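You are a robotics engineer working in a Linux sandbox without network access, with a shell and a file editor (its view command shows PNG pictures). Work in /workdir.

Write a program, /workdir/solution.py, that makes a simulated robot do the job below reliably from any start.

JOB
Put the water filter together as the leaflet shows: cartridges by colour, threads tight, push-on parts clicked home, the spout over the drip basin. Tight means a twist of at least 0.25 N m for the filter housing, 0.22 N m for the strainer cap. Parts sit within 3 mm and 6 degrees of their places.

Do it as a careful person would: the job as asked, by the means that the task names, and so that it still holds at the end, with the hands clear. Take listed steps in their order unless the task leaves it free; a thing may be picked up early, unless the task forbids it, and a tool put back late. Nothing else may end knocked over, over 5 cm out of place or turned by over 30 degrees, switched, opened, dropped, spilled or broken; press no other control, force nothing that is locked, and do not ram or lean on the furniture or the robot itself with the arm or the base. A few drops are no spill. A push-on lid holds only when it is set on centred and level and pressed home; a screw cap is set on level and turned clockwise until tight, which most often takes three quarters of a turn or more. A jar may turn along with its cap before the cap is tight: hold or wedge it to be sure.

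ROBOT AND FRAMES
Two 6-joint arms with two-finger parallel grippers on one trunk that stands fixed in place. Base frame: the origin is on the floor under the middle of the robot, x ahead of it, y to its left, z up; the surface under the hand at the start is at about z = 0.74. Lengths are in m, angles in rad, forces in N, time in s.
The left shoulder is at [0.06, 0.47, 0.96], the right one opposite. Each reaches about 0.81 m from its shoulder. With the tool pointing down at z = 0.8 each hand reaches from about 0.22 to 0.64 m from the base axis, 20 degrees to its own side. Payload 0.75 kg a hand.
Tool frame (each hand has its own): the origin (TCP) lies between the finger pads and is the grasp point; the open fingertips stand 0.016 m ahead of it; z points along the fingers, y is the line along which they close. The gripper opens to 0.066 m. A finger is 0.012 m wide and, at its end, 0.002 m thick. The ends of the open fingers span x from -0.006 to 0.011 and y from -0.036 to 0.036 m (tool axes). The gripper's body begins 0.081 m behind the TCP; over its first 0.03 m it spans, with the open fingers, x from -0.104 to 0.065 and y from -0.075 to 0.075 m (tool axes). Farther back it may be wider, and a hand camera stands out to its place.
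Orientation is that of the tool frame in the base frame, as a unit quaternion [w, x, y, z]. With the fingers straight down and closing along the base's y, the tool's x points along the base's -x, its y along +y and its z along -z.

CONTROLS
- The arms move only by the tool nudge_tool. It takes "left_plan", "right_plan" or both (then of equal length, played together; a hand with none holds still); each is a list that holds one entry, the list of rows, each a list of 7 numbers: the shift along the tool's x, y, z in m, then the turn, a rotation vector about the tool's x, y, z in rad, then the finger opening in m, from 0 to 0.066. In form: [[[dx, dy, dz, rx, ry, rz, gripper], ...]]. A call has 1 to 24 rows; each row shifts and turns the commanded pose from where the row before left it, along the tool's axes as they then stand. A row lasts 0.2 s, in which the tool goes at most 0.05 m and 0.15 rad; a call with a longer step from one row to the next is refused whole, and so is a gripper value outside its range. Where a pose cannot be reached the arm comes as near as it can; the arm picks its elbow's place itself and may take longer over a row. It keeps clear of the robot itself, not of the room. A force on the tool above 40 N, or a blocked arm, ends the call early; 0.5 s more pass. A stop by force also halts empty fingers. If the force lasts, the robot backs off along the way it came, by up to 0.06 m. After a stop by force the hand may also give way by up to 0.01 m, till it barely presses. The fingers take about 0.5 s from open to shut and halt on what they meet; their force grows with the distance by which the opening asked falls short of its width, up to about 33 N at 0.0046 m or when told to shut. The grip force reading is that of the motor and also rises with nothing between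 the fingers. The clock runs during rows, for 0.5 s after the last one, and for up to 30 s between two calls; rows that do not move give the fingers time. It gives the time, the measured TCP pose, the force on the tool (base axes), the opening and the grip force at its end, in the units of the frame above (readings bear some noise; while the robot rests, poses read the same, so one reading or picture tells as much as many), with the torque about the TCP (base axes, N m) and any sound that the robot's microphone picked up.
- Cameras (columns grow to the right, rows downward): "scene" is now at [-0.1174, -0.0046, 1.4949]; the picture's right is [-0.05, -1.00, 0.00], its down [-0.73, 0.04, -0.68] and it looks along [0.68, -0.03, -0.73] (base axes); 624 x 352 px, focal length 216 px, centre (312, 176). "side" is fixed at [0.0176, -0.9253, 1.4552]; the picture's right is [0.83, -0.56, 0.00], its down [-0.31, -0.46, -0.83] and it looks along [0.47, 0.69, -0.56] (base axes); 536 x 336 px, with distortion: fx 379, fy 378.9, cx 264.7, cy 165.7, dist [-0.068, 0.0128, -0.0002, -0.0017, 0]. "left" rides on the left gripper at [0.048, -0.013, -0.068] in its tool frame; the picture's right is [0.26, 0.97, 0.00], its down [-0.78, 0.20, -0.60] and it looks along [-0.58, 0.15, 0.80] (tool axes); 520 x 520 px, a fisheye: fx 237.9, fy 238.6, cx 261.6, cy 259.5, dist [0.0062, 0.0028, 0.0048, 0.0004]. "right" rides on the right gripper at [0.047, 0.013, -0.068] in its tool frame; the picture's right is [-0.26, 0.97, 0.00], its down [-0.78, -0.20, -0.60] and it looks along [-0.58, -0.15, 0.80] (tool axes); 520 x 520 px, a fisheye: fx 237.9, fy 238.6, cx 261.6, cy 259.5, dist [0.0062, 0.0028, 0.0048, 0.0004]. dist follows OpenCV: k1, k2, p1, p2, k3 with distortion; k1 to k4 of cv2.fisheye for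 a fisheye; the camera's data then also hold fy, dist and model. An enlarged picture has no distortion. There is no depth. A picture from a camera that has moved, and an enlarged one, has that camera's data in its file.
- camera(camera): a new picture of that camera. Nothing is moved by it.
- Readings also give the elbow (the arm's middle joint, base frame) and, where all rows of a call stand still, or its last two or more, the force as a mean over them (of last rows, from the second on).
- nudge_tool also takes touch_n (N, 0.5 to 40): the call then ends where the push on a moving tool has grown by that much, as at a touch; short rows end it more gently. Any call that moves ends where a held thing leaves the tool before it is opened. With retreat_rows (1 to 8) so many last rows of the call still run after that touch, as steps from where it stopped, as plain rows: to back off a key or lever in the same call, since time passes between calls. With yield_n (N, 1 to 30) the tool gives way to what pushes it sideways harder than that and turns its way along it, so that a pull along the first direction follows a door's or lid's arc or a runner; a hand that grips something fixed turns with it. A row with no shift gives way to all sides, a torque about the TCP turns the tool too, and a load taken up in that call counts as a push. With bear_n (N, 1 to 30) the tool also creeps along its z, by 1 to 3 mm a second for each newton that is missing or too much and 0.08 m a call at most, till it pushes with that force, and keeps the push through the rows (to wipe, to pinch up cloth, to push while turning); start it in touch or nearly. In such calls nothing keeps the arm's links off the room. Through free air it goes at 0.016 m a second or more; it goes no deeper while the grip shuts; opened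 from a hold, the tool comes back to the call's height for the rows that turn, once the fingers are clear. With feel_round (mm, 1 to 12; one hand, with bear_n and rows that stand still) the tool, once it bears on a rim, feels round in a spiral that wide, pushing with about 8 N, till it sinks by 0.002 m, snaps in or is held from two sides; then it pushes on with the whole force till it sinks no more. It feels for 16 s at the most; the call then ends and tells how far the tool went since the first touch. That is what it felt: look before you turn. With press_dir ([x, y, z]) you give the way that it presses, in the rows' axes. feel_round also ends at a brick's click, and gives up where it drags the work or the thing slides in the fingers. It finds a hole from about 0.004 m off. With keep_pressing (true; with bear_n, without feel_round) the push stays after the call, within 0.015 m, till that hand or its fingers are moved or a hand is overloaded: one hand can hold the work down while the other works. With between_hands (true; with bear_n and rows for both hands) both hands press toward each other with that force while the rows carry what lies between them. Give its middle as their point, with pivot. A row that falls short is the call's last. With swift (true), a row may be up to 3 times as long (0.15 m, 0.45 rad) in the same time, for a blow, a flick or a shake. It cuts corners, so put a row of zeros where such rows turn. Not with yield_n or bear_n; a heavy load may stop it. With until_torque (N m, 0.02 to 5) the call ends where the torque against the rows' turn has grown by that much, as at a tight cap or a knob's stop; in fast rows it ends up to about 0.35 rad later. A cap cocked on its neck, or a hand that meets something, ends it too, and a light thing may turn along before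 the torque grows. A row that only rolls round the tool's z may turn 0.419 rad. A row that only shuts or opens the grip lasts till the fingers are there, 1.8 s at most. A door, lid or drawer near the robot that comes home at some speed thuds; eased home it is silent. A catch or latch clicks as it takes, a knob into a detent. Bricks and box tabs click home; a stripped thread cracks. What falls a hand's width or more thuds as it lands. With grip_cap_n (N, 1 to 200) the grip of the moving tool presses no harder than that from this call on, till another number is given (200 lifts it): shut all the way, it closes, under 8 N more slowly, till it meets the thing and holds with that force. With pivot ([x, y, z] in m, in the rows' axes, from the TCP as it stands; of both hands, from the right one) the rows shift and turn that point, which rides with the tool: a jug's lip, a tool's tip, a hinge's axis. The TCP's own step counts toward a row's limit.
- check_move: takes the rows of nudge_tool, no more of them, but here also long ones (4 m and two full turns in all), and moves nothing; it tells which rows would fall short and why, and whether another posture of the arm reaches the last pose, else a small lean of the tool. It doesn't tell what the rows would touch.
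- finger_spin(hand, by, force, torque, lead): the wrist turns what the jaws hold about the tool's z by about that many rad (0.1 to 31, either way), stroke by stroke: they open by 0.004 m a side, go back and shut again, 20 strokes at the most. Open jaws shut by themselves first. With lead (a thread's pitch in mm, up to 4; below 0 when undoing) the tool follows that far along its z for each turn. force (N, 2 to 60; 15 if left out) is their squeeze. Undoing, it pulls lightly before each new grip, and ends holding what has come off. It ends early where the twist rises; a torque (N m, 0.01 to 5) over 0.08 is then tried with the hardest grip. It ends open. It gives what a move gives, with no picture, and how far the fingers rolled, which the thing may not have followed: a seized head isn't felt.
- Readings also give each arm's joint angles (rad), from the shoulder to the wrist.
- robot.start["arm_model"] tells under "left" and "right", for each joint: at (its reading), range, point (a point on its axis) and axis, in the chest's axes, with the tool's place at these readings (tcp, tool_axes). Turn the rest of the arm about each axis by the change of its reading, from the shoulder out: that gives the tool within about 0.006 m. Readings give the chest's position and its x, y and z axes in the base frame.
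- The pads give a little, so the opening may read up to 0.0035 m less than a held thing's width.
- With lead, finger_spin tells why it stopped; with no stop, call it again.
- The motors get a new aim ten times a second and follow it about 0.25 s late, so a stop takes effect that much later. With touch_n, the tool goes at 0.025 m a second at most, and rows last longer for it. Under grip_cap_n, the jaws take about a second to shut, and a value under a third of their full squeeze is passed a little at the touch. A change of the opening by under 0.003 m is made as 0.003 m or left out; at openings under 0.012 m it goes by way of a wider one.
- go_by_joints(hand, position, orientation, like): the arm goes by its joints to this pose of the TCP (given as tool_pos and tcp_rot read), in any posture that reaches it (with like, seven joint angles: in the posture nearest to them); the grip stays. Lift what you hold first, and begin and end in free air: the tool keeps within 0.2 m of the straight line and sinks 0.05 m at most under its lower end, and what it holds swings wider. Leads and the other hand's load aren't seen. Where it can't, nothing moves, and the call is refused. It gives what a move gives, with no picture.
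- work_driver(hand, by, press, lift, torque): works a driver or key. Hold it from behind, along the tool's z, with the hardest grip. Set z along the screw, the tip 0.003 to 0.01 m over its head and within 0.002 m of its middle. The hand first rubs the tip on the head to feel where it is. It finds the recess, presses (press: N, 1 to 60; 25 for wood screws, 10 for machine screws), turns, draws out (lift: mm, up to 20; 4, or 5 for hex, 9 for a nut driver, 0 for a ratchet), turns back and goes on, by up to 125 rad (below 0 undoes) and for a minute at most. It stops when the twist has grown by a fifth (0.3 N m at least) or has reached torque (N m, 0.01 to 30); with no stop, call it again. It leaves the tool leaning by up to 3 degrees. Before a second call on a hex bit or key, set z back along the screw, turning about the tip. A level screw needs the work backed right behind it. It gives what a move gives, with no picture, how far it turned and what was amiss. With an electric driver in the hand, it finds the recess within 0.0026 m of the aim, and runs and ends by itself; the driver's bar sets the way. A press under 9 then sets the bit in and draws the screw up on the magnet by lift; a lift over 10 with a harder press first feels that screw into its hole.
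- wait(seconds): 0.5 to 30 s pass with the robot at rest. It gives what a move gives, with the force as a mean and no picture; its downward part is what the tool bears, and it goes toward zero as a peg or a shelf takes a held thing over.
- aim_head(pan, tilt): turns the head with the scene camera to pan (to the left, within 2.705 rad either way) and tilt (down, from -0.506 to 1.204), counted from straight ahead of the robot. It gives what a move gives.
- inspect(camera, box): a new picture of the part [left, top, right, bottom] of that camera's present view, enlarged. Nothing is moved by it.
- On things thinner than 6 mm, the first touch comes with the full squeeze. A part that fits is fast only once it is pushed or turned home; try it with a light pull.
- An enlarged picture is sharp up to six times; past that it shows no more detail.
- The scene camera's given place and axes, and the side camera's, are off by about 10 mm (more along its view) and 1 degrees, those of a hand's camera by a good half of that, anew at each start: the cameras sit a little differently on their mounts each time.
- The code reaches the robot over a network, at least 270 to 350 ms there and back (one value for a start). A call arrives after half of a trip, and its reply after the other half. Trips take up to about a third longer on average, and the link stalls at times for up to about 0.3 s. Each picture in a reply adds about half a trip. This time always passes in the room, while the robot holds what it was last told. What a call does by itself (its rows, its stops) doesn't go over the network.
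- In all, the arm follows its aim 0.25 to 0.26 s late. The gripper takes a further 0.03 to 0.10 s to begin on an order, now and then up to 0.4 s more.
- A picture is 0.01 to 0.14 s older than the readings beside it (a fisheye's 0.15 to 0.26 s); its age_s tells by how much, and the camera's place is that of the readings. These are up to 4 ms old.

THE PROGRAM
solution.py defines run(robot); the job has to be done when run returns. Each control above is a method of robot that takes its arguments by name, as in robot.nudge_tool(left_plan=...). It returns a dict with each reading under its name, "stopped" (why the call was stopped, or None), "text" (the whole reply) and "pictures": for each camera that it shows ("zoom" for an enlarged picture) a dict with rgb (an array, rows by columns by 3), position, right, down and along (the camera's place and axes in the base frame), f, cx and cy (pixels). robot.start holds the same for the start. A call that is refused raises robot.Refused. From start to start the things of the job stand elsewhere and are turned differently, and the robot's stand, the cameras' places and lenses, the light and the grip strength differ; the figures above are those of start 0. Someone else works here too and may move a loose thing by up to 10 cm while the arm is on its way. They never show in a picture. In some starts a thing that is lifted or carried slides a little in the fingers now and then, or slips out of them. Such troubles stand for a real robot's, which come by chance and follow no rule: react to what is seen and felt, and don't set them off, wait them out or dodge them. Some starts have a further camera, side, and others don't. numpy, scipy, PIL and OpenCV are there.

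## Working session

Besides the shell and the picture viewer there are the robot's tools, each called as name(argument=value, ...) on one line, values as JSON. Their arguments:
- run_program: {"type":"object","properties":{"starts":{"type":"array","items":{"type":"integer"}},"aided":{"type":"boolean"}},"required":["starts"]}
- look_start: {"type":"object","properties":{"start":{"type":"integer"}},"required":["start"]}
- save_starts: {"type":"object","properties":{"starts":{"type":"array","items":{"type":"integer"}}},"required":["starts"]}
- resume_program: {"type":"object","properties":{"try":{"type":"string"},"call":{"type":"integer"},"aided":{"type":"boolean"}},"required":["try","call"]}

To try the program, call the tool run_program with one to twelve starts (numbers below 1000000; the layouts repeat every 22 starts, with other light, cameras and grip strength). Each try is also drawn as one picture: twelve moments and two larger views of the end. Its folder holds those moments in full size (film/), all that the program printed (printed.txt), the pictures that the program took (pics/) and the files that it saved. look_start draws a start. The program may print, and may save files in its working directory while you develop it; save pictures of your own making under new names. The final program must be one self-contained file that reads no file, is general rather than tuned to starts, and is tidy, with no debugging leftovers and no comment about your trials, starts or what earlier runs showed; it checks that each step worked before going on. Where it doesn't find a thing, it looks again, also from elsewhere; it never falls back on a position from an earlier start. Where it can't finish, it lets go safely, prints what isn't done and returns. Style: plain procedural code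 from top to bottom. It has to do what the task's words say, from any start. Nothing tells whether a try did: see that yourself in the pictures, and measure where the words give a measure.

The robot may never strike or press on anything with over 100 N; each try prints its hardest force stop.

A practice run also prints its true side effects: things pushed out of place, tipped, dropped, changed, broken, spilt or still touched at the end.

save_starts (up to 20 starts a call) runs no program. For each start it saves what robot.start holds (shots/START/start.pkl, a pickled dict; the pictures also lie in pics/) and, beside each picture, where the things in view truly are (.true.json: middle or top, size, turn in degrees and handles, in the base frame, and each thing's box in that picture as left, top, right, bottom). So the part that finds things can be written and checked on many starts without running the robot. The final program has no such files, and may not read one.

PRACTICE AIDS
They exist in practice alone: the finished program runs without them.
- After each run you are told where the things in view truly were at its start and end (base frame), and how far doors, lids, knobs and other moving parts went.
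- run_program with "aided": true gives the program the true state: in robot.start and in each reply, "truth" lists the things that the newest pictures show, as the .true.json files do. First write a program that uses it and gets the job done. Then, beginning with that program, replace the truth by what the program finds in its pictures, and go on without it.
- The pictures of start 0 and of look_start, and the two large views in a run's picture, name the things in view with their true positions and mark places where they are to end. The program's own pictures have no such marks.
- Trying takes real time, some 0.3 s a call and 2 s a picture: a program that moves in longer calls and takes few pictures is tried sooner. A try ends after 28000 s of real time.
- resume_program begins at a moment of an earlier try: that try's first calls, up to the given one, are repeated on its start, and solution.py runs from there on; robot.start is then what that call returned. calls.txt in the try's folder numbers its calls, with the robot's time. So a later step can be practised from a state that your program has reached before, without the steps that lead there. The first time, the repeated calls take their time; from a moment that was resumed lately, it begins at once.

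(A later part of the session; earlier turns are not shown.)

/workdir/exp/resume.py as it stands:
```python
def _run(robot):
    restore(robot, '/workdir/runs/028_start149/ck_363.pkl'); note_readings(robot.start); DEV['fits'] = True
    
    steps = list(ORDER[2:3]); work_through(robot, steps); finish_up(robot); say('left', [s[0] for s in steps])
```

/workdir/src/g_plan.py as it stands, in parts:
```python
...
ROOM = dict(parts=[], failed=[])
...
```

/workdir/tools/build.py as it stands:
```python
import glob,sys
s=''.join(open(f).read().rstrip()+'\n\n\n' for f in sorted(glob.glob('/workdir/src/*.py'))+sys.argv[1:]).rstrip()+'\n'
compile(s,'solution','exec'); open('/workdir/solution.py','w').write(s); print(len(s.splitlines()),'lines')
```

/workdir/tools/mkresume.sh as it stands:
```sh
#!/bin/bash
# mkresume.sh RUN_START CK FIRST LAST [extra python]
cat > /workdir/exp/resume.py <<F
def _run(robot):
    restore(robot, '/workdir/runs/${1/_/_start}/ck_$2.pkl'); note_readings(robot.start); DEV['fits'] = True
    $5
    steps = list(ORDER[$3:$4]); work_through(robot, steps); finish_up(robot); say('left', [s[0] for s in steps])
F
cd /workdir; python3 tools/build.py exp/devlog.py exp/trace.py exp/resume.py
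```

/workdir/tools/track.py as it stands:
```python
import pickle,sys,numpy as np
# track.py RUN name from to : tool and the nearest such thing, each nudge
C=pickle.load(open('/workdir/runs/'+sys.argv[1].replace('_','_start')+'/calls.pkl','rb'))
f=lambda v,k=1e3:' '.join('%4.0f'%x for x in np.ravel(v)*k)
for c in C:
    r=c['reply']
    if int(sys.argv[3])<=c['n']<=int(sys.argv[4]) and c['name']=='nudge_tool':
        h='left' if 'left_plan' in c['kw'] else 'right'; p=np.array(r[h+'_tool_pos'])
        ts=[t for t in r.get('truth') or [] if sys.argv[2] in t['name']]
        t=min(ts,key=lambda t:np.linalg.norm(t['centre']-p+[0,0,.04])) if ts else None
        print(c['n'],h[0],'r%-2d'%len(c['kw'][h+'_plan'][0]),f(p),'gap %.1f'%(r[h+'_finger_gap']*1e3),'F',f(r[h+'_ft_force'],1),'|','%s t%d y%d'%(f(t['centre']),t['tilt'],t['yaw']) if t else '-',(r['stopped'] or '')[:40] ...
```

```bash
cd /workdir; cut -c1-140 runs/030_start149/log.txt | head -40; python3 tools/track.py 030_149 "seal ring" 364 385
```

```text
[363 0s] plan_grip ring (512 -278 742)t10 right w4 7/163 via (360 -30 742) c14.8 8s
[373 824s] push 4 F (3 1 10) moved (0.3 0.0 -0.1)
[388 853s] put_down (358 -29 742)
[388 853s] plan_grip ring (358 -29 742) right w58 22/24 via None c3.0
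[395 867s] push 4 F (-1 -0 7) moved (-0.1 0.1 -0.2)
[397 873s] take True gap 27.7 true 355 -32 780 t0 y-125
[408 891s] lower 22/0 c3 2.1 of 15 (-0.1 3.0 24.5)(0.5 0.3 20.6)(1.5 -0.2 2.1) 
[413 896s] seated True (1.0 0.2 -0.4) t0.0 turn 80 true 560 -55 776 t0 y-168 bias (-0.9 0.4 1.5)
[413 896s] mount_part ring True =====
left []
end [416] 905s cpu 12
364 r r22  491 -281  815 gap 65.9 F    9    4   -3 |  511 -282  748 t12 y-84  
367 r r3   490 -281  797 gap 22.2 F   -8   -4    2 |  511 -282  748 t12 y-84  
368 r r6   488 -283  766 gap 22.2 F   -1   -2    6 |  511 -282  748 t12 y-84  
369 r r3   489 -283  766 gap 21.5 F    4   -0   10 |  511 -282  748 t12 y-84  
370 r r3   489 -283  766 gap 21.5 F    3   -0   13 |  511 -282  748 t12 y-84  
371 r r3   488 -282  766 gap 22.2 F   -4   -5   14 |  511 -282  748 t12 y-84  
372 r r11  489 -282  766 gap 21.8 F    3    1   10 |  511 -282  748 t12 y-84  
373 r r5   488 -282  766 gap 22.2 F   -1    0    2 |  511 -282  748 t12 y-84  
374 r r2   490 -283  766 gap 4.7 F    4    1   -1 |  514 -281  748 t11 y-84  
375 r r7   488 -283  804 gap 4.7 F    1   -0   -4 |  512 -282  787 t11 y-84  
376 r r24  336  -21  797 gap 4.7 F    6    8   -4 |  356  -32  783 t1 y-125  
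377 r r1   335  -21  797 gap 4.7 F    6    8   -3 |  356  -32  783 t1 y-125  
379 r r4   335  -20  789 gap 4.7 F   -1   -0    3 |  357  -32  775 t1 y-125  
380 r r4   335  -20  783 gap 4.7 F    0   -1    3 |  356  -32  769 t1 y-125  
381 r r4   336  -20  777 gap 4.7 F    0    0    2 |  357  -31  762 t1 y-125  
382 r r4   335  -20  769 gap 4.7 F   -0   -0    2 |  357  -31  755 t1 y-125  
383 r r4   335  -20  761 gap 4.7 F   -1   -1    2 |  356  -32  747 t1 y-125  
384 r r4   335  -20  757 gap 4.7 F    0   -1    7 |  356  -32  742 t1 y-125  
385 r r2   335  -20  757 gap 4.7 F   -4   -7   10 |  356  -32  742 t1 y-125  
```

```bash
cd /workdir
awk 'length>140{print FILENAME": "FNR}' src/*.py; python3 tools/build.py exp/devlog.py exp/trace.py
```

```text
2528 lines
```

run_program(starts=[154,156,157,158,161,164,165,170,171,174], aided=true)

```text
start 154: the program ran to its end; ended at 2280 s after 1100 calls; force stops 0; side effects: none; picture: runs/031_start154/film.png
truly, at the start (base frame, m): seal ring middle [0.36, -0.266, 0.759], turned -89.0 degrees; sediment cartridge middle [0.466, 0.286, 0.784], turned -164.0 degrees; seal ring middle [0.362, -0.344, 0.759], turned -89.0 degrees; carbon cartridge middle [0.547, 0.435, 0.784], turned -25.0 degrees; seal ring middle [0.363, -0.422, 0.759], turned -89.0 degrees; membrane cartridge middle [0.427, 0.216, 0.784], turned 93.0 degrees; gauze strainer middle [0.359, -0.028, 0.756], turned 110.0 degrees; drip basin middle [0.522, -0.328, 0.75], turned 51.0 degrees; drip grid middle [0.55, -0.577, 0.75], turned -49.0 degrees; filter housing middle [0.668, 0.228, 0.769], turned 2.0 degrees; filter housing middle [0.801, 0.436, 0.769], turned 69.0 degrees; filter housing middle [0.375, 0.097, 0.769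], turned -141.0 degrees; strainer cap middle [0.384, 0.298, 0.754], turned 160.0 degrees; inlet elbow middle [0.557, 0.224, 0.75], turned -24.0 degrees; tap knob middle [0.69, -0.135, 0.751], turned 136.0 degrees; swan-neck spout middle [0.672, -0.402, 0.835], turned -2.0 degrees
truly, at the end (base frame, m): seal ring middle [0.564, -0.017, 0.776], turned -16.0 degrees; sediment cartridge middle [0.564, 0.068, 0.833], turned -145.0 degrees; seal ring middle [0.563, -0.103, 0.776], turned -13.0 degrees; carbon cartridge middle [0.564, -0.018, 0.833], turned 54.0 degrees; seal ring middle [0.565, 0.068, 0.776], turned -35.0 degrees; membrane cartridge middle [0.562, -0.102, 0.833], turned 4.0 degrees; gauze strainer middle [0.478, 0.008, 0.79], turned 129.0 degrees; drip basin middle [0.492, -0.196, 0.784], turned -1.0 degrees; drip grid middle [0.493, -0.196, 0.795], turned -92.0 degrees; filter housing middle [0.564, 0.068, 0.843], turned 25.0 degrees; filter housing middle [0.562, -0.102, 0.843], turned 86.0 degrees; filter housing middle [0.563, -0.017, 0.843], turned 154.0 degrees; strainer cap middle [0.478, 0.009, 0.797], turned -158.0 degrees; inlet elbow middle [0.478, 0.094, 0.792], turned -86.0 degrees; tap knob middle [0.477, -0.101, 0.785], turned 175.0 degrees; swan-neck spout middle [0.54, -0.197, 0.855], turned -91.0 degrees

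start 156: the program ran to its end; ended at 2044 s after 965 calls; force stops 0; side effects: none; picture: runs/031_start156/film.png
truly, at the start (base frame, m): seal ring middle [0.466, -0.36, 0.759], turned -83.0 degrees; sediment cartridge middle [0.461, 0.169, 0.784], turned -165.0 degrees; seal ring middle [0.475, -0.438, 0.759], turned -83.0 degrees; carbon cartridge middle [0.615, 0.352, 0.784], turned -97.0 degrees; seal ring middle [0.484, -0.515, 0.759], turned -83.0 degrees; membrane cartridge middle [0.625, 0.15, 0.784], turned -110.0 degrees; gauze strainer middle [0.471, 0.23, 0.756], turned -125.0 degrees; drip basin middle [0.601, -0.4, 0.75], turned -106.0 degrees; drip grid middle [0.48, -0.678, 0.75], turned 153.0 degrees; filter housing middle [0.751, 0.396, 0.769], turned 178.0 degrees; filter housing middle [0.299, 0.174, 0.769], turned -35.0 degrees; filter housing middle [0.727, 0.275, 0.769], turned -53.0 degrees; strainer cap middle [0.39, 0.044, 0.754], turned 128.0 degrees; inlet elbow middle [0.719, 0.178, 0.75], turned 98.0 degrees; tap knob middle [0.32, -0.372, 0.751], turned 108.0 degrees; swan-neck spout middle [0.698, -0.408, 0.835], turned -2.0 degrees
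truly, at the end (base frame, m): seal ring middle [0.562, -0.07, 0.776], turned -13.0 degrees; sediment cartridge middle [0.563, 0.016, 0.833], turned -125.0 degrees; seal ring middle [0.562, -0.154, 0.776], turned -61.0 degrees; carbon cartridge middle [0.562, -0.07, 0.833], turned 150.0 degrees; seal ring middle [0.564, 0.016, 0.776], turned -73.0 degrees; membrane cartridge middle [0.561, -0.155, 0.833], turned -151.0 degrees; drip basin middle [0.492, -0.249, 0.784], turned 180.0 degrees; drip grid middle [0.493, -0.249, 0.795], turned 90.0 degrees; filter housing middle [0.563, 0.016, 0.843], turned 167.0 degrees; filter housing middle [0.563, -0.069, 0.843], turned 158.0 degrees; filter housing middle [0.562, -0.154, 0.843], turned -127.0 degrees; strainer cap middle [0.477, -0.044, 0.797], turned 93.0 degrees; inlet elbow middle [0.477, 0.041, 0.792], turned -90.0 degrees; tap knob middle [0.476, -0.154, 0.785], turned 49.0 degrees; swan-neck spout middle [0.539, -0.249, 0.855], turned -90.0 degrees; simmer ring middle [0.31, 0.78, 0.756], turned -90.0 degrees

start 157: the program ran to its end; ended at 1818 s after 874 calls; force stops 0; side effects: none; picture: runs/031_start157/film.png
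truly, at the start (base frame, m): seal ring middle [0.411, -0.27, 0.759], turned -76.0 degrees; sediment cartridge middle [0.55, 0.274, 0.784], turned 157.0 degrees; seal ring middle [0.43, -0.346, 0.759], turned -76.0 degrees; carbon cartridge middle [0.625, 0.35, 0.784], turned -113.0 degrees; seal ring middle [0.448, -0.422, 0.759], turned -76.0 degrees; membrane cartridge middle [0.439, 0.263, 0.784], turned -28.0 degrees; gauze strainer middle [0.516, 0.335, 0.756], turned -102.0 degrees; drip basin middle [0.593, -0.346, 0.75], turned -97.0 degrees; drip grid middle [0.592, -0.249, 0.75], turned -71.0 degrees; filter housing middle [0.334, 0.231, 0.769], turned -104.0 degrees; filter housing middle [0.489, 0.454, 0.769], turned -82.0 degrees; filter housing middle [0.396, 0.402, 0.769], turned -107.0 degrees; strainer cap middle [0.389, -0.059, 0.754], turned 96.0 degrees; inlet elbow middle [0.685, 0.413, 0.75], turned -56.0 degrees; tap knob middle [0.734, -0.447, 0.751], turned 155.0 degrees; swan-neck spout middle [0.689, -0.336, 0.835], turned 9.0 degrees
truly, at the end (base frame, m): seal ring middle [0.561, 0.034, 0.776], turned 159.0 degrees; sediment cartridge middle [0.559, 0.119, 0.833], turned 148.0 degrees; seal ring middle [0.559, 0.118, 0.776], turned -8.0 degrees; carbon cartridge middle [0.56, 0.034, 0.833], turned -129.0 degrees; seal ring middle [0.562, -0.051, 0.776], turned -90.0 degrees; membrane cartridge middle [0.561, -0.051, 0.833], turned 33.0 degrees; gauze strainer middle [0.473, 0.057, 0.79], turned -112.0 degrees; drip basin middle [0.493, -0.147, 0.784], turned -179.0 degrees; drip grid middle [0.494, -0.147, 0.795], turned -89.0 degrees; filter housing middle [0.56, 0.033, 0.843], turned 146.0 degrees; filter housing middle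 [0.559, 0.118, 0.843], turned 114.0 degrees; filter housing middle [0.561, -0.052, 0.843], turned 145.0 degrees; strainer cap middle [0.473, 0.057, 0.797], turned 106.0 degrees; inlet elbow middle [0.472, 0.142, 0.792], turned -86.0 degrees; tap knob middle [0.475, -0.053, 0.785], turned -165.0 degrees; swan-neck spout middle [0.54, -0.148, 0.855], turned -88.0 degrees

start 158: the program ran to its end; ended at 2117 s after 976 calls; force stops 0; side effects: none; picture: runs/031_start158/film.png
truly, at the start (base frame, m): seal ring middle [0.439, -0.321, 0.759], turned -82.0 degrees; sediment cartridge middle [0.57, 0.278, 0.784], turned -72.0 degrees; seal ring middle [0.45, -0.398, 0.759], turned -82.0 degrees; carbon cartridge middle [0.52, 0.416, 0.784], turned -36.0 degrees; seal ring middle [0.46, -0.475, 0.759], turned -82.0 degrees; membrane cartridge middle [0.505, 0.322, 0.784], turned 68.0 degrees; gauze strainer middle [0.476, 0.48, 0.756], turned 62.0 degrees; drip basin middle [0.56, -0.3, 0.75], turned -73.0 degrees; drip grid middle [0.621, -0.47, 0.75], turned 43.0 degrees; filter housing middle [0.366, 0.008, 0.769], turned 18.0 degrees; filter housing middle [0.723, 0.356, 0.769], turned -72.0 degrees; filter housing middle [0.293, 0.096, 0.769], turned 157.0 degrees; strainer cap middle [0.323, 0.301, 0.754], turned 135.0 degrees; inlet elbow middle [0.583, 0.212, 0.75], turned 50.0 degrees; tap knob middle [0.308, -0.177, 0.751], turned -136.0 degrees; swan-neck spout middle [0.759, -0.325, 0.835], turned -24.0 degrees
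truly, at the end (base frame, m): seal ring middle [0.562, 0.03, 0.776], turned -5.0 degrees; sediment cartridge middle [0.562, 0.115, 0.833], turned -82.0 degrees; seal ring middle [0.562, 0.115, 0.776], turned 22.0 degrees; carbon cartridge middle [0.562, 0.03, 0.833], turned -107.0 degrees; seal ring middle [0.56, -0.056, 0.776], turned -87.0 degrees; membrane cartridge middle [0.561, -0.055, 0.833], turned -32.0 degrees; gauze strainer middle [0.475, 0.054, 0.79], turned -9.0 degrees; drip basin middle [0.492, -0.15, 0.784], turned -90.0 degrees; drip grid middle [0.492, -0.15, 0.795], turned -1.0 degrees; filter housing middle [0.561, 0.03, 0.843], turned 132.0 degrees; filter housing middle [0.561, -0.055, 0.843], turned -168.0 degrees; filter housing middle [0.561, 0.115, 0.843], turned 171.0 degrees; strainer cap middle [0.475, 0.055, 0.797], turned 53.0 degrees; inlet elbow middle [0.476, 0.14, 0.792], turned -90.0 degrees; tap knob middle [0.475, -0.055, 0.785], turned -76.0 degrees; swan-neck spout middle [0.539, -0.15, 0.855], turned -90.0 degrees

start 161: the program ran to its end; ended at 2035 s after 953 calls; force stops 1, the hardest at 40 N; side effects: none; picture: runs/031_start161/film.png
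truly, at the start (base frame, m): seal ring middle [0.386, -0.294, 0.759], turned -89.0 degrees; sediment cartridge middle [0.469, 0.223, 0.784], turned -74.0 degrees; seal ring middle [0.387, -0.372, 0.759], turned -89.0 degrees; carbon cartridge middle [0.699, 0.254, 0.784], turned -79.0 degrees; seal ring middle [0.388, -0.45, 0.759], turned -89.0 degrees; membrane cartridge middle [0.546, 0.261, 0.784], turned 44.0 degrees; gauze strainer middle [0.328, -0.025, 0.756], turned 50.0 degrees; drip basin middle [0.576, -0.295, 0.75], turned -107.0 degrees; drip grid middle [0.662, -0.544, 0.75], turned 174.0 degrees; filter housing middle [0.389, 0.465, 0.769], turned -169.0 degrees; filter housing middle [0.772, 0.29, 0.769], turned 95.0 degrees; filter housing middle [0.362, 0.27, 0.769], turned 90.0 degrees; strainer cap middle [0.445, 0.373, 0.754], turned -103.0 degrees; inlet elbow middle [0.663, 0.379, 0.75], turned 157.0 degrees; tap knob middle [0.519, -0.386, 0.751], turned 87.0 degrees; swan-neck spout middle [0.68, -0.324, 0.835], turned -12.0 degrees
truly, at the end (base frame, m): seal ring middle [0.562, 0.03, 0.776], turned -8.0 degrees; sediment cartridge middle [0.562, 0.114, 0.833], turned -95.0 degrees; seal ring middle [0.561, -0.056, 0.776], turned -18.0 degrees; carbon cartridge middle [0.561, 0.03, 0.833], turned -77.0 degrees; seal ring middle [0.562, 0.115, 0.776], turned -61.0 degrees; membrane cartridge middle [0.561, -0.056, 0.833], turned -37.0 degrees; gauze strainer middle [0.476, 0.054, 0.79], turned 69.0 degrees; drip basin middle [0.491, -0.15, 0.784], turned 179.0 degrees; drip grid middle [0.492, -0.149, 0.795], turned 179.0 degrees; filter housing middle [0.562, 0.114, 0.843], turned -146.0 degrees; filter housing middle [0.561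, -0.056, 0.843], turned -61.0 degrees; filter housing middle [0.562, 0.029, 0.843], turned 154.0 degrees; strainer cap middle [0.476, 0.055, 0.797], turned -174.0 degrees; inlet elbow middle [0.476, 0.14, 0.792], turned -91.0 degrees; tap knob middle [0.475, -0.055, 0.785], turned 148.0 degrees; swan-neck spout middle [0.539, -0.15, 0.855], turned -91.0 degrees

start 164: the program ran to its end; ended at 2077 s after 968 calls; force stops 0; side effects: none; picture: runs/031_start164/film.png
truly, at the start (base frame, m): seal ring middle [0.386, -0.369, 0.759], turned -117.0 degrees; sediment cartridge middle [0.5, 0.208, 0.784], turned -52.0 degrees; seal ring middle [0.351, -0.438, 0.759], turned -117.0 degrees; carbon cartridge middle [0.373, 0.284, 0.784], turned -43.0 degrees; seal ring middle [0.316, -0.508, 0.759], turned -117.0 degrees; membrane cartridge middle [0.604, 0.13, 0.784], turned -4.0 degrees; gauze strainer middle [0.447, 0.123, 0.756], turned 38.0 degrees; drip basin middle [0.721, -0.565, 0.75], turned 147.0 degrees; drip grid middle [0.534, -0.395, 0.75], turned 26.0 degrees; filter housing middle [0.389, 0.396, 0.769], turned 110.0 degrees; filter housing middle [0.633, 0.243, 0.769], turned 13.0 degrees; filter housing middle [0.718, 0.383, 0.769], turned 13.0 degrees; strainer cap middle [0.541, 0.353, 0.754], turned -72.0 degrees; inlet elbow middle [0.376, 0.196, 0.75], turned 71.0 degrees; tap knob middle [0.571, -0.629, 0.751], turned 37.0 degrees; swan-neck spout middle [0.663, -0.44, 0.835], turned -13.0 degrees
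truly, at the end (base frame, m): seal ring middle [0.563, 0.016, 0.776], turned -22.0 degrees; sediment cartridge middle [0.562, 0.015, 0.833], turned 8.0 degrees; seal ring middle [0.562, -0.069, 0.776], turned -18.0 degrees; carbon cartridge middle [0.562, -0.07, 0.833], turned -103.0 degrees; seal ring middle [0.561, -0.154, 0.776], turned -31.0 degrees; membrane cartridge middle [0.561, -0.155, 0.833], turned -74.0 degrees; gauze strainer middle [0.475, -0.044, 0.79], turned 72.0 degrees; drip basin middle [0.49, -0.25, 0.784], turned 179.0 degrees; drip grid middle [0.491, -0.249, 0.795], turned -1.0 degrees; filter housing middle [0.561, -0.07, 0.843], turned 124.0 degrees; filter housing middle [0.562, 0.015, 0.843], turned 80.0 degrees; filter housing middle [0.561, -0.155, 0.843], turned -113.0 degrees; strainer cap middle [0.476, -0.044, 0.797], turned -97.0 degrees; inlet elbow middle [0.477, 0.041, 0.792], turned -91.0 degrees; tap knob middle [0.475, -0.154, 0.785], turned 103.0 degrees; swan-neck spout middle [0.538, -0.25, 0.855], turned -91.0 degrees

start 165: the program ran to its end; ended at 2027 s after 966 calls; force stops 0; side effects: none; picture: runs/031_start165/film.png
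truly, at the start (base frame, m): seal ring middle [0.369, -0.173, 0.759], turned -86.0 degrees; sediment cartridge middle [0.568, 0.286, 0.784], turned -160.0 degrees; seal ring middle [0.375, -0.251, 0.759], turned -86.0 degrees; carbon cartridge middle [0.404, 0.373, 0.784], turned -114.0 degrees; seal ring middle [0.38, -0.329, 0.759], turned -86.0 degrees; membrane cartridge middle [0.629, 0.233, 0.784], turned -89.0 degrees; gauze strainer middle [0.515, 0.352, 0.756], turned 55.0 degrees; drip basin middle [0.498, -0.354, 0.75], turned -89.0 degrees; drip grid middle [0.484, -0.267, 0.75], turned -52.0 degrees; filter housing middle [0.304, 0.267, 0.769], turned 177.0 degrees; filter housing middle [0.734, 0.312, 0.769], turned -141.0 degrees; filter housing middle [0.46, 0.257, 0.769], turned 141.0 degrees; strainer cap middle [0.368, -0.066, 0.754], turned 122.0 degrees; inlet elbow middle [0.645, 0.416, 0.75], turned -41.0 degrees; tap knob middle [0.517, -0.528, 0.751], turned 1.0 degrees; swan-neck spout middle [0.687, -0.239, 0.835], turned -6.0 degrees
truly, at the end (base frame, m): seal ring middle [0.561, -0.055, 0.776], turned -40.0 degrees; sediment cartridge middle [0.561, 0.115, 0.833], turned -168.0 degrees; seal ring middle [0.562, 0.029, 0.776], turned 160.0 degrees; carbon cartridge middle [0.561, 0.03, 0.833], turned -84.0 degrees; seal ring middle [0.561, 0.114, 0.776], turned -14.0 degrees; membrane cartridge middle [0.561, -0.056, 0.833], turned -68.0 degrees; gauze strainer middle [0.474, 0.054, 0.79], turned 16.0 degrees; drip basin middle [0.49, -0.152, 0.784], turned -90.0 degrees; drip grid middle [0.491, -0.152, 0.795], turned -90.0 degrees; filter housing middle [0.561, -0.056, 0.843], turned -167.0 degrees; filter housing middle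 [0.561, 0.029, 0.843], turned 154.0 degrees; filter housing middle [0.561, 0.114, 0.843], turned 134.0 degrees; strainer cap middle [0.475, 0.054, 0.797], turned 131.0 degrees; inlet elbow middle [0.475, 0.139, 0.792], turned -87.0 degrees; tap knob middle [0.475, -0.056, 0.785], turned 21.0 degrees; swan-neck spout middle [0.539, -0.151, 0.855], turned -90.0 degrees

start 170: the program ran to its end; ended at 2052 s after 962 calls; force stops 0; side effects: none; picture: runs/031_start170/film.png
truly, at the start (base frame, m): seal ring middle [0.475, -0.377, 0.759], turned -90.0 degrees; sediment cartridge middle [0.304, 0.051, 0.784], turned 172.0 degrees; seal ring middle [0.475, -0.455, 0.759], turned -90.0 degrees; carbon cartridge middle [0.318, 0.16, 0.784], turned -46.0 degrees; seal ring middle [0.475, -0.533, 0.759], turned -90.0 degrees; membrane cartridge middle [0.501, 0.145, 0.784], turned -13.0 degrees; gauze strainer middle [0.416, 0.098, 0.756], turned 52.0 degrees; drip basin middle [0.62, -0.46, 0.75], turned 88.0 degrees; drip grid middle [0.682, -0.591, 0.75], turned 69.0 degrees; filter housing middle [0.607, 0.119, 0.769], turned -14.0 degrees; filter housing middle [0.778, 0.293, 0.769], turned -35.0 degrees; filter housing middle [0.527, 0.382, 0.769], turned 80.0 degrees; strainer cap middle [0.351, 0.266, 0.754], turned -82.0 degrees; inlet elbow middle [0.537, 0.271, 0.75], turned -27.0 degrees; tap knob middle [0.401, -0.389, 0.751], turned 11.0 degrees; swan-neck spout middle [0.752, -0.387, 0.835], turned 9.0 degrees
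truly, at the end (base frame, m): seal ring middle [0.571, 0.018, 0.776], turned 100.0 degrees; sediment cartridge middle [0.57, 0.018, 0.833], turned -100.0 degrees; seal ring middle [0.568, -0.067, 0.776], turned -89.0 degrees; carbon cartridge middle [0.568, -0.067, 0.833], turned -88.0 degrees; seal ring middle [0.566, -0.151, 0.776], turned -51.0 degrees; membrane cartridge middle [0.565, -0.151, 0.833], turned -92.0 degrees; gauze strainer middle [0.483, -0.039, 0.79], turned 21.0 degrees; drip basin middle [0.494, -0.245, 0.784], turned 89.0 degrees; drip grid middle [0.495, -0.245, 0.795], turned 89.0 degrees; filter housing middle [0.57, 0.018, 0.843], turned 113.0 degrees; filter housing middle [0.566, -0.151, 0.843], turned -124.0 degrees; filter housing middle [0.568, -0.067, 0.843], turned 130.0 degrees; strainer cap middle [0.482, -0.039, 0.797], turned -27.0 degrees; inlet elbow middle [0.484, 0.046, 0.792], turned -90.0 degrees; tap knob middle [0.48, -0.149, 0.785], turned 110.0 degrees; swan-neck spout middle [0.541, -0.246, 0.855], turned -91.0 degrees

start 171: the program ran to its end; ended at 2035 s after 927 calls; force stops 0; side effects: none; picture: runs/031_start171/film.png
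truly, at the start (base frame, m): seal ring middle [0.479, -0.291, 0.759], turned -89.0 degrees; sediment cartridge middle [0.687, 0.262, 0.784], turned 86.0 degrees; seal ring middle [0.48, -0.369, 0.759], turned -89.0 degrees; carbon cartridge middle [0.297, 0.336, 0.784], turned 41.0 degrees; seal ring middle [0.481, -0.447, 0.759], turned -89.0 degrees; membrane cartridge middle [0.455, 0.232, 0.784], turned -75.0 degrees; gauze strainer middle [0.654, 0.405, 0.756], turned 150.0 degrees; drip basin middle [0.584, -0.283, 0.75], turned -74.0 degrees; drip grid middle [0.363, -0.215, 0.75], turned 45.0 degrees; filter housing middle [0.606, 0.235, 0.769], turned -74.0 degrees; filter housing middle [0.751, 0.396, 0.769], turned -15.0 degrees; filter housing middle [0.309, 0.137, 0.769], turned 108.0 degrees; strainer cap middle [0.503, 0.436, 0.754], turned -107.0 degrees; inlet elbow middle [0.524, 0.504, 0.75], turned -110.0 degrees; tap knob middle [0.594, -0.532, 0.751], turned -103.0 degrees; swan-neck spout middle [0.696, -0.367, 0.835], turned -12.0 degrees
truly, at the end (base frame, m): seal ring middle [0.56, 0.031, 0.776], turned -8.0 degrees; sediment cartridge middle [0.559, 0.116, 0.833], turned 76.0 degrees; seal ring middle [0.561, -0.054, 0.776], turned -18.0 degrees; carbon cartridge middle [0.559, 0.032, 0.833], turned 91.0 degrees; seal ring middle [0.559, 0.116, 0.776], turned -60.0 degrees; membrane cartridge middle [0.559, -0.053, 0.833], turned -135.0 degrees; gauze strainer middle [0.474, 0.056, 0.79], turned 99.0 degrees; drip basin middle [0.491, -0.148, 0.784], turned -90.0 degrees; drip grid middle [0.492, -0.148, 0.795], turned 0.0 degrees; filter housing middle [0.56, 0.116, 0.843], turned 176.0 degrees; filter housing middle [0.56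, -0.054, 0.843], turned -149.0 degrees; filter housing middle [0.56, 0.031, 0.843], turned 115.0 degrees; strainer cap middle [0.474, 0.056, 0.797], turned -113.0 degrees; inlet elbow middle [0.474, 0.141, 0.792], turned -90.0 degrees; tap knob middle [0.474, -0.054, 0.785], turned -47.0 degrees; swan-neck spout middle [0.538, -0.149, 0.855], turned -90.0 degrees

start 174: the program ran to its end; ended at 1837 s after 847 calls; force stops 0; side effects: none; picture: runs/031_start174/film.png
truly, at the start (base frame, m): seal ring middle [0.555, -0.285, 0.759], turned -91.0 degrees; sediment cartridge middle [0.753, 0.267, 0.784], turned -55.0 degrees; seal ring middle [0.554, -0.363, 0.759], turned -91.0 degrees; carbon cartridge middle [0.714, 0.333, 0.784], turned -21.0 degrees; seal ring middle [0.553, -0.441, 0.759], turned -91.0 degrees; membrane cartridge middle [0.612, 0.199, 0.784], turned 169.0 degrees; gauze strainer middle [0.621, 0.301, 0.756], turned 41.0 degrees; drip basin middle [0.745, -0.452, 0.75], turned -160.0 degrees; drip grid middle [0.392, -0.381, 0.75], turned 131.0 degrees; filter housing middle [0.522, 0.279, 0.769], turned 79.0 degrees; filter housing middle [0.623, 0.474, 0.769], turned 26.0 degrees; filter housing middle [0.326, 0.171, 0.769], turned -101.0 degrees; strainer cap middle [0.412, 0.289, 0.754], turned -58.0 degrees; inlet elbow middle [0.375, 0.009, 0.75], turned 9.0 degrees; tap knob middle [0.323, -0.062, 0.751], turned -128.0 degrees; swan-neck spout middle [0.756, -0.325, 0.835], turned -27.0 degrees
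truly, at the end (base frame, m): seal ring middle [0.561, 0.032, 0.776], turned -21.0 degrees; sediment cartridge middle [0.56, 0.116, 0.833], turned -126.0 degrees; seal ring middle [0.561, -0.053, 0.776], turned -32.0 degrees; carbon cartridge middle [0.561, 0.031, 0.833], turned -51.0 degrees; seal ring middle [0.56, 0.116, 0.776], turned 12.0 degrees; membrane cartridge middle [0.561, -0.054, 0.833], turned -161.0 degrees; gauze strainer middle [0.474, 0.055, 0.79], turned 31.0 degrees; drip basin middle [0.492, -0.149, 0.784], turned -180.0 degrees; drip grid middle [0.493, -0.148, 0.795], turned 90.0 degrees; filter housing middle [0.56, 0.116, 0.843], turned 102.0 degrees; filter housing middle [0.561, -0.054, 0.843], turned -167.0 degrees; filter housing middle [0.56, 0.031, 0.843], turned 126.0 degrees; strainer cap middle [0.474, 0.055, 0.797], turned -24.0 degrees; inlet elbow middle [0.473, 0.14, 0.792], turned -87.0 degrees; tap knob middle [0.475, -0.055, 0.785], turned -117.0 degrees; swan-neck spout middle [0.54, -0.149, 0.855], turned -90.0 degrees
```

```bash
cd /workdir; tar czf src_031.tgz src; python3 tools/odd.py 031 154 156 157 158 161 164 165 170 171 174 2>&1 | cut -c1-190 | head -120
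```

```text
== 154 ring:0,2,2 memb:2 cap:2 elbo:7 grid:2
 88 ring stopped=stopped in row 4 (left hand): the held thing left the tool; th
 89 ring slide HELD BACK (-2.8 -2.1 2.3)
 90 ring still_held LOST
 90 ring line_up NONE
 99 ring find_again ring (576 60 776)
 173  shift_part False housing (820 431 768)t90 -> (820 431 768)t90
 186 ring draw housing left 45/12 w0 (-40 0) (820 431 768)t90 true 801 436 769 t90 y69 -> (782 440 769)t90 true 769 444 769 t
 186  shift_part False housing (782 440 769)t90 -> (782 440 769)t90
 197 ring draw housing left 37/4 w0 (-40 0) (782 440 769)t90 true 769 444 769 t90 y162 -> (759 445 768)t90 true 746 449 768 t
 197  shift_part False knob (707 -140 751) -> (707 -140 751)
 213 ring draw knob right 45/18 w48 (7 -39) (707 -140 751) true 690 -135 751 t0 y136 -> (716 -181 751) true 697 -175 751 t0 y
 431 housing locate False (684 223 768)t90 -> (724 177 768)t90
 431 housing take False gap 66.1 true 710 181 769 t90 y78
 932 elbow slid (0.6 -0.3 0.2)(0.6 13.8 1.8)
 1100 spout undone_steps [] (0.5 0.4 -1.6) (0.2 0.5 -0.1)
 end [1100] 2277s cpu 290
== 156 sedi:2 elbo:5 grid:3
 714 elbow locate False (700 174 758) -> (709 177 751)t96
 714 elbow take False gap 66.0 true 719 178 750 t96 y98
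 714 NOPLAN elbow (709 177 751)t96 NONE
 727 elbow locate False (692 193 749)t97 -> (679 205 749)t97
 727 elbow draw elbow left 45/-20 w48 (-31 26) (709 177 751)t96 true 719 178 750 t96 y98 -> (679 205 749)t97 true 686 205 750 
 803 elbow slid (0.1 -0.2 -1.5)(0.3 23.5 -2.1)
 822 elbow slid (-0.2 -0.1 0.5)(-1.2 14.1 -1.6)
 965 spout undone_steps [] (0.6 0.1 -1.7) (1.0 0.1 -0.9)
 end [965] 2041s cpu 277
== 157 knob:3 elbo:2
 686 elbow locate False (690 415 751)t95 -> (690 417 751)t95
 686 elbow take False gap 66.0 true 685 413 750 t96 y-56
 837 spout seated False (3.5 1.8 -2.2) t4.7 turn -117 true 602 -185 854 t4 y30
 874 spout undone_steps [] (0.2 0.9 -1.1) (1.4 -0.2 -0.0)
 end [874] 1814s cpu 212
== 158 ring:1,3,1 elbo:2
 79 ring locate False (267 -60 742) -> (218 -30 742)
 79 ring take False gap 66.0 true 224 -21 742 t0 y-59
 116 ring locate False (453 -484 758) -> (427 -329 760)
 116 ring take False gap 66.0 true 460 -475 759 t0 y-82
 120 ring locate False (427 -329 760) -> None
 120 ring take False gap 66.0 true 439 -321 759 t0 y-82
 129 ring find_again ring (452 -482 759)
 132 ring locate False (452 -482 759) -> None
 132 ring take False gap 66.0 true 460 -475 759 t0 y-82
 141 ring find_again ring (432 -328 758)
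 189 ring stopped=stopped in row 4 (right hand): the held thing left the tool; t
 190 ring go_by_joints stopped=stopped (right hand): the held thing left the tool; the commanded pose is now the measured  
 190 ring slide HELD BACK (1.7 -1.0 -0.1)
 191 ring still_held LOST
 191 ring line_up NONE
 200 ring find_again ring (555 22 776)
 535 housing stopped=stopped in row 6 (right hand): the held thing left the tool; t
 536 housing slide HELD BACK (1.4 1.1 -3.8)
 537 housing still_held LOST
 537 housing take False gap 65.8 true 366 6 769 t90 y-2
 545 housing find_again housing (362 -2 766)t89
 976 spout undone_steps [] (0.2 0.7 -2.0) (1.0 -0.1 -0.1)
 end [976] 2113s cpu 310
== 161 ring:0,1,1 sedi:6 gauz:2 elbo:2 spou:3
 93 ring stopped=stopped in row 3 (left hand): the held thing left the tool; th
 94 ring slide HELD BACK (-2.8 0.9 -3.8)
 95 ring still_held LOST
 104 ring find_again ring (562 111 776)
 788 elbow stopped=stopped in row 1 (left hand): the force on the tool passed its
 805 elbow slid (2.2 -0.5 -2.7)(-3.9 19.7 -7.6)
 831 elbow push 28 F (3 -3 27) moved (0.6 0.4 -2.1)
 953 spout undone_steps [] (0.5 0.2 -1.4) (1.0 0.8 -0.2)
 end [953] 2031s cpu 265
== 164 gauz:3
 108 ring stopped=stopped in row 7 (right hand): the held thing left the tool; t
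 109 ring slide HELD BACK (-0.4 0.3 0.6)
 110 ring still_held LOST
 110 ring take False gap 65.5 true 313 -507 759 t0 y-123
 119 ring find_again ring (316 -512 748)
 362 housing locate False (630 244 769)t90 -> (657 202 767)t90
 362 housing take False gap 66.0 true 660 201 769 t90 y94
 629 gauze slid (0.4 0.0 -0.5)(0.2 8.3 -0.3)
 776 knob push 28 F (2 2 25) moved (-0.2 0.3 -1.8)
 793 elbow slid (-1.9 0.3 2.1)(-0.7 -13.0 -0.8)
 840 NOPLAN basin (717 -562 749) NONE
 853 basin draw basin right 29/30 w0 (-38 14) (717 -562 749) true 721 -565 750 t0 y147 -> (689 -549 752) true 688 -551 750 t0 
 853 NOPLAN basin (689 -549 752) NONE
 866 basin draw basin right 29/37 w0 (-40 0) (689 -549 752) true 688 -551 750 t0 y149 -> (656 -546 751) true 655 -549 750 t0 y
 968 spout undone_steps [] (-0.9 -0.3 -0.6) (1.6 0.6 -1.2)
 end [968] 2073s cpu 285
== 165 ring:1,1,3 gauz:2 cap:2 knob:2 elbo:11 spou:2
 966 spout undone_steps [] (0.1 0.6 -2.5) (-0.0 -1.5 -0.2)
 end [966] 2023s cpu 282
== 170 elbo:7
 53 ring locate False (477 -365 759) -> None
 53 ring take False gap 65.9 true 475 -377 759 t0 y-90
 61 ring find_again ring (481 -522 756)
 64 ring locate False (481 -522 756) -> (481 -367 760)
 64 ring take False gap 65.9 true 475 -533 759 t0 y-90
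 68 ring locate False (481 -367 760) -> None
 68 ring take False gap 65.9 true 475 -377 759 t0 y-90
 77 ring find_again ring (480 -521 757)
 80 ring locate False (480 -521 757) -> None
 80 ring take False gap 65.9 true 475 -533 759 t0 y-90
 88 ring find_again ring (481 -367 754)
 804 elbow slid (1.6 -0.2 -1.2)(-2.1 14.0 -6.2)
 859 elbow push 28 F (0 1 27) moved (-0.7 0.5 -1.7)
 962 spout undone_steps [] (0.8 0.2 -1.7) (0.9 -0.2 -0.0)
 end [962] 2048s cpu 278
== 171 ring:0,1,2 gauz:3 elbo:2 grid:2
 90 ring stopped=stopped in row 4 (left hand): the held thing left the tool; th
 91 ring slide HELD BACK (-0.9 -0.0 -3.3)
 92 ring still_held LOST
 101 ring find_again ring (562 120 775)
 593 gauze slid (0.0 0.3 -6.2)(-0.3 15.0 0.3)
 830 basin see_base HIDDEN
 927 spout undone_steps [] (0.2 0.9 -1.8) (1.1 0.1 -0.1)
 end [927] 2031s cpu 273
== 174 grid:3
 701 elbow locate False (300 -58 758) -> (347 -25 757)
 701 elbow take False gap 65.9 true 345 -13 758 t0 y-120
 847 spout undone_steps [] (0.6 1.0 -0.4) (0.7 1.0 -0.4)
 end [847] 1833s cpu 235
```

```bash
cd /workdir; awk '/housing True =====/{n++} n==3{print} /cap True =====/{exit}' runs/031_start156/log.txt | cut -c1-200; cat runs/031_start156/printed.txt | head
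```

```text
[555 1234s] mount_part housing True =====
[555 1234s] plan_grip gauze (465 226 757) left w16 22/41 via None c1.4
[577 1280s] lower 21/1 c6 3.9 of 22 (0.1 3.8 36.1)(-0.8 0.1 29.7)(2.1 0.0 3.9) true 477 -45 795 t2 y173
[579 1285s] push 12 F (-4 5 13) moved (-0.1 0.0 -0.1)
[584 1289s] seated True (0.3 0.1 -0.4) t1.2 turn 60 true 477 -44 790 t0 y173 bias (-1.6 -1.1 -0.9)
[584 1289s] mount_part gauze True =====
[584 1289s] plan_grip cap (382 42 754) right w35 15/2 via None c0.1
[604 1333s] lower 14/-7 c3 -0.3 of 7 (-1.2 5.2 21.8)(-1.3 -1.3 14.2)(-0.6 -0.4 -0.3) 
[609 1338s] seated True (0.6 0.4 -0.5) t0.0 turn 20 true 476 -44 803 t0 y108 bias (1.2 0.5 -0.2)
[609 1338s] widest_swing right w35 n13 22/20..22/-83
[678 1475s] screwed_down 5.9 after 104:20 103:12 103:14 103:18 103:19 103:12 102:17 103:16 103:15 102:12 78!:-36 19!:-23 base (4.6 1.1) -0.4 true 477 -44 797 t0 y93
[678 1475s] mount_part cap True =====
```

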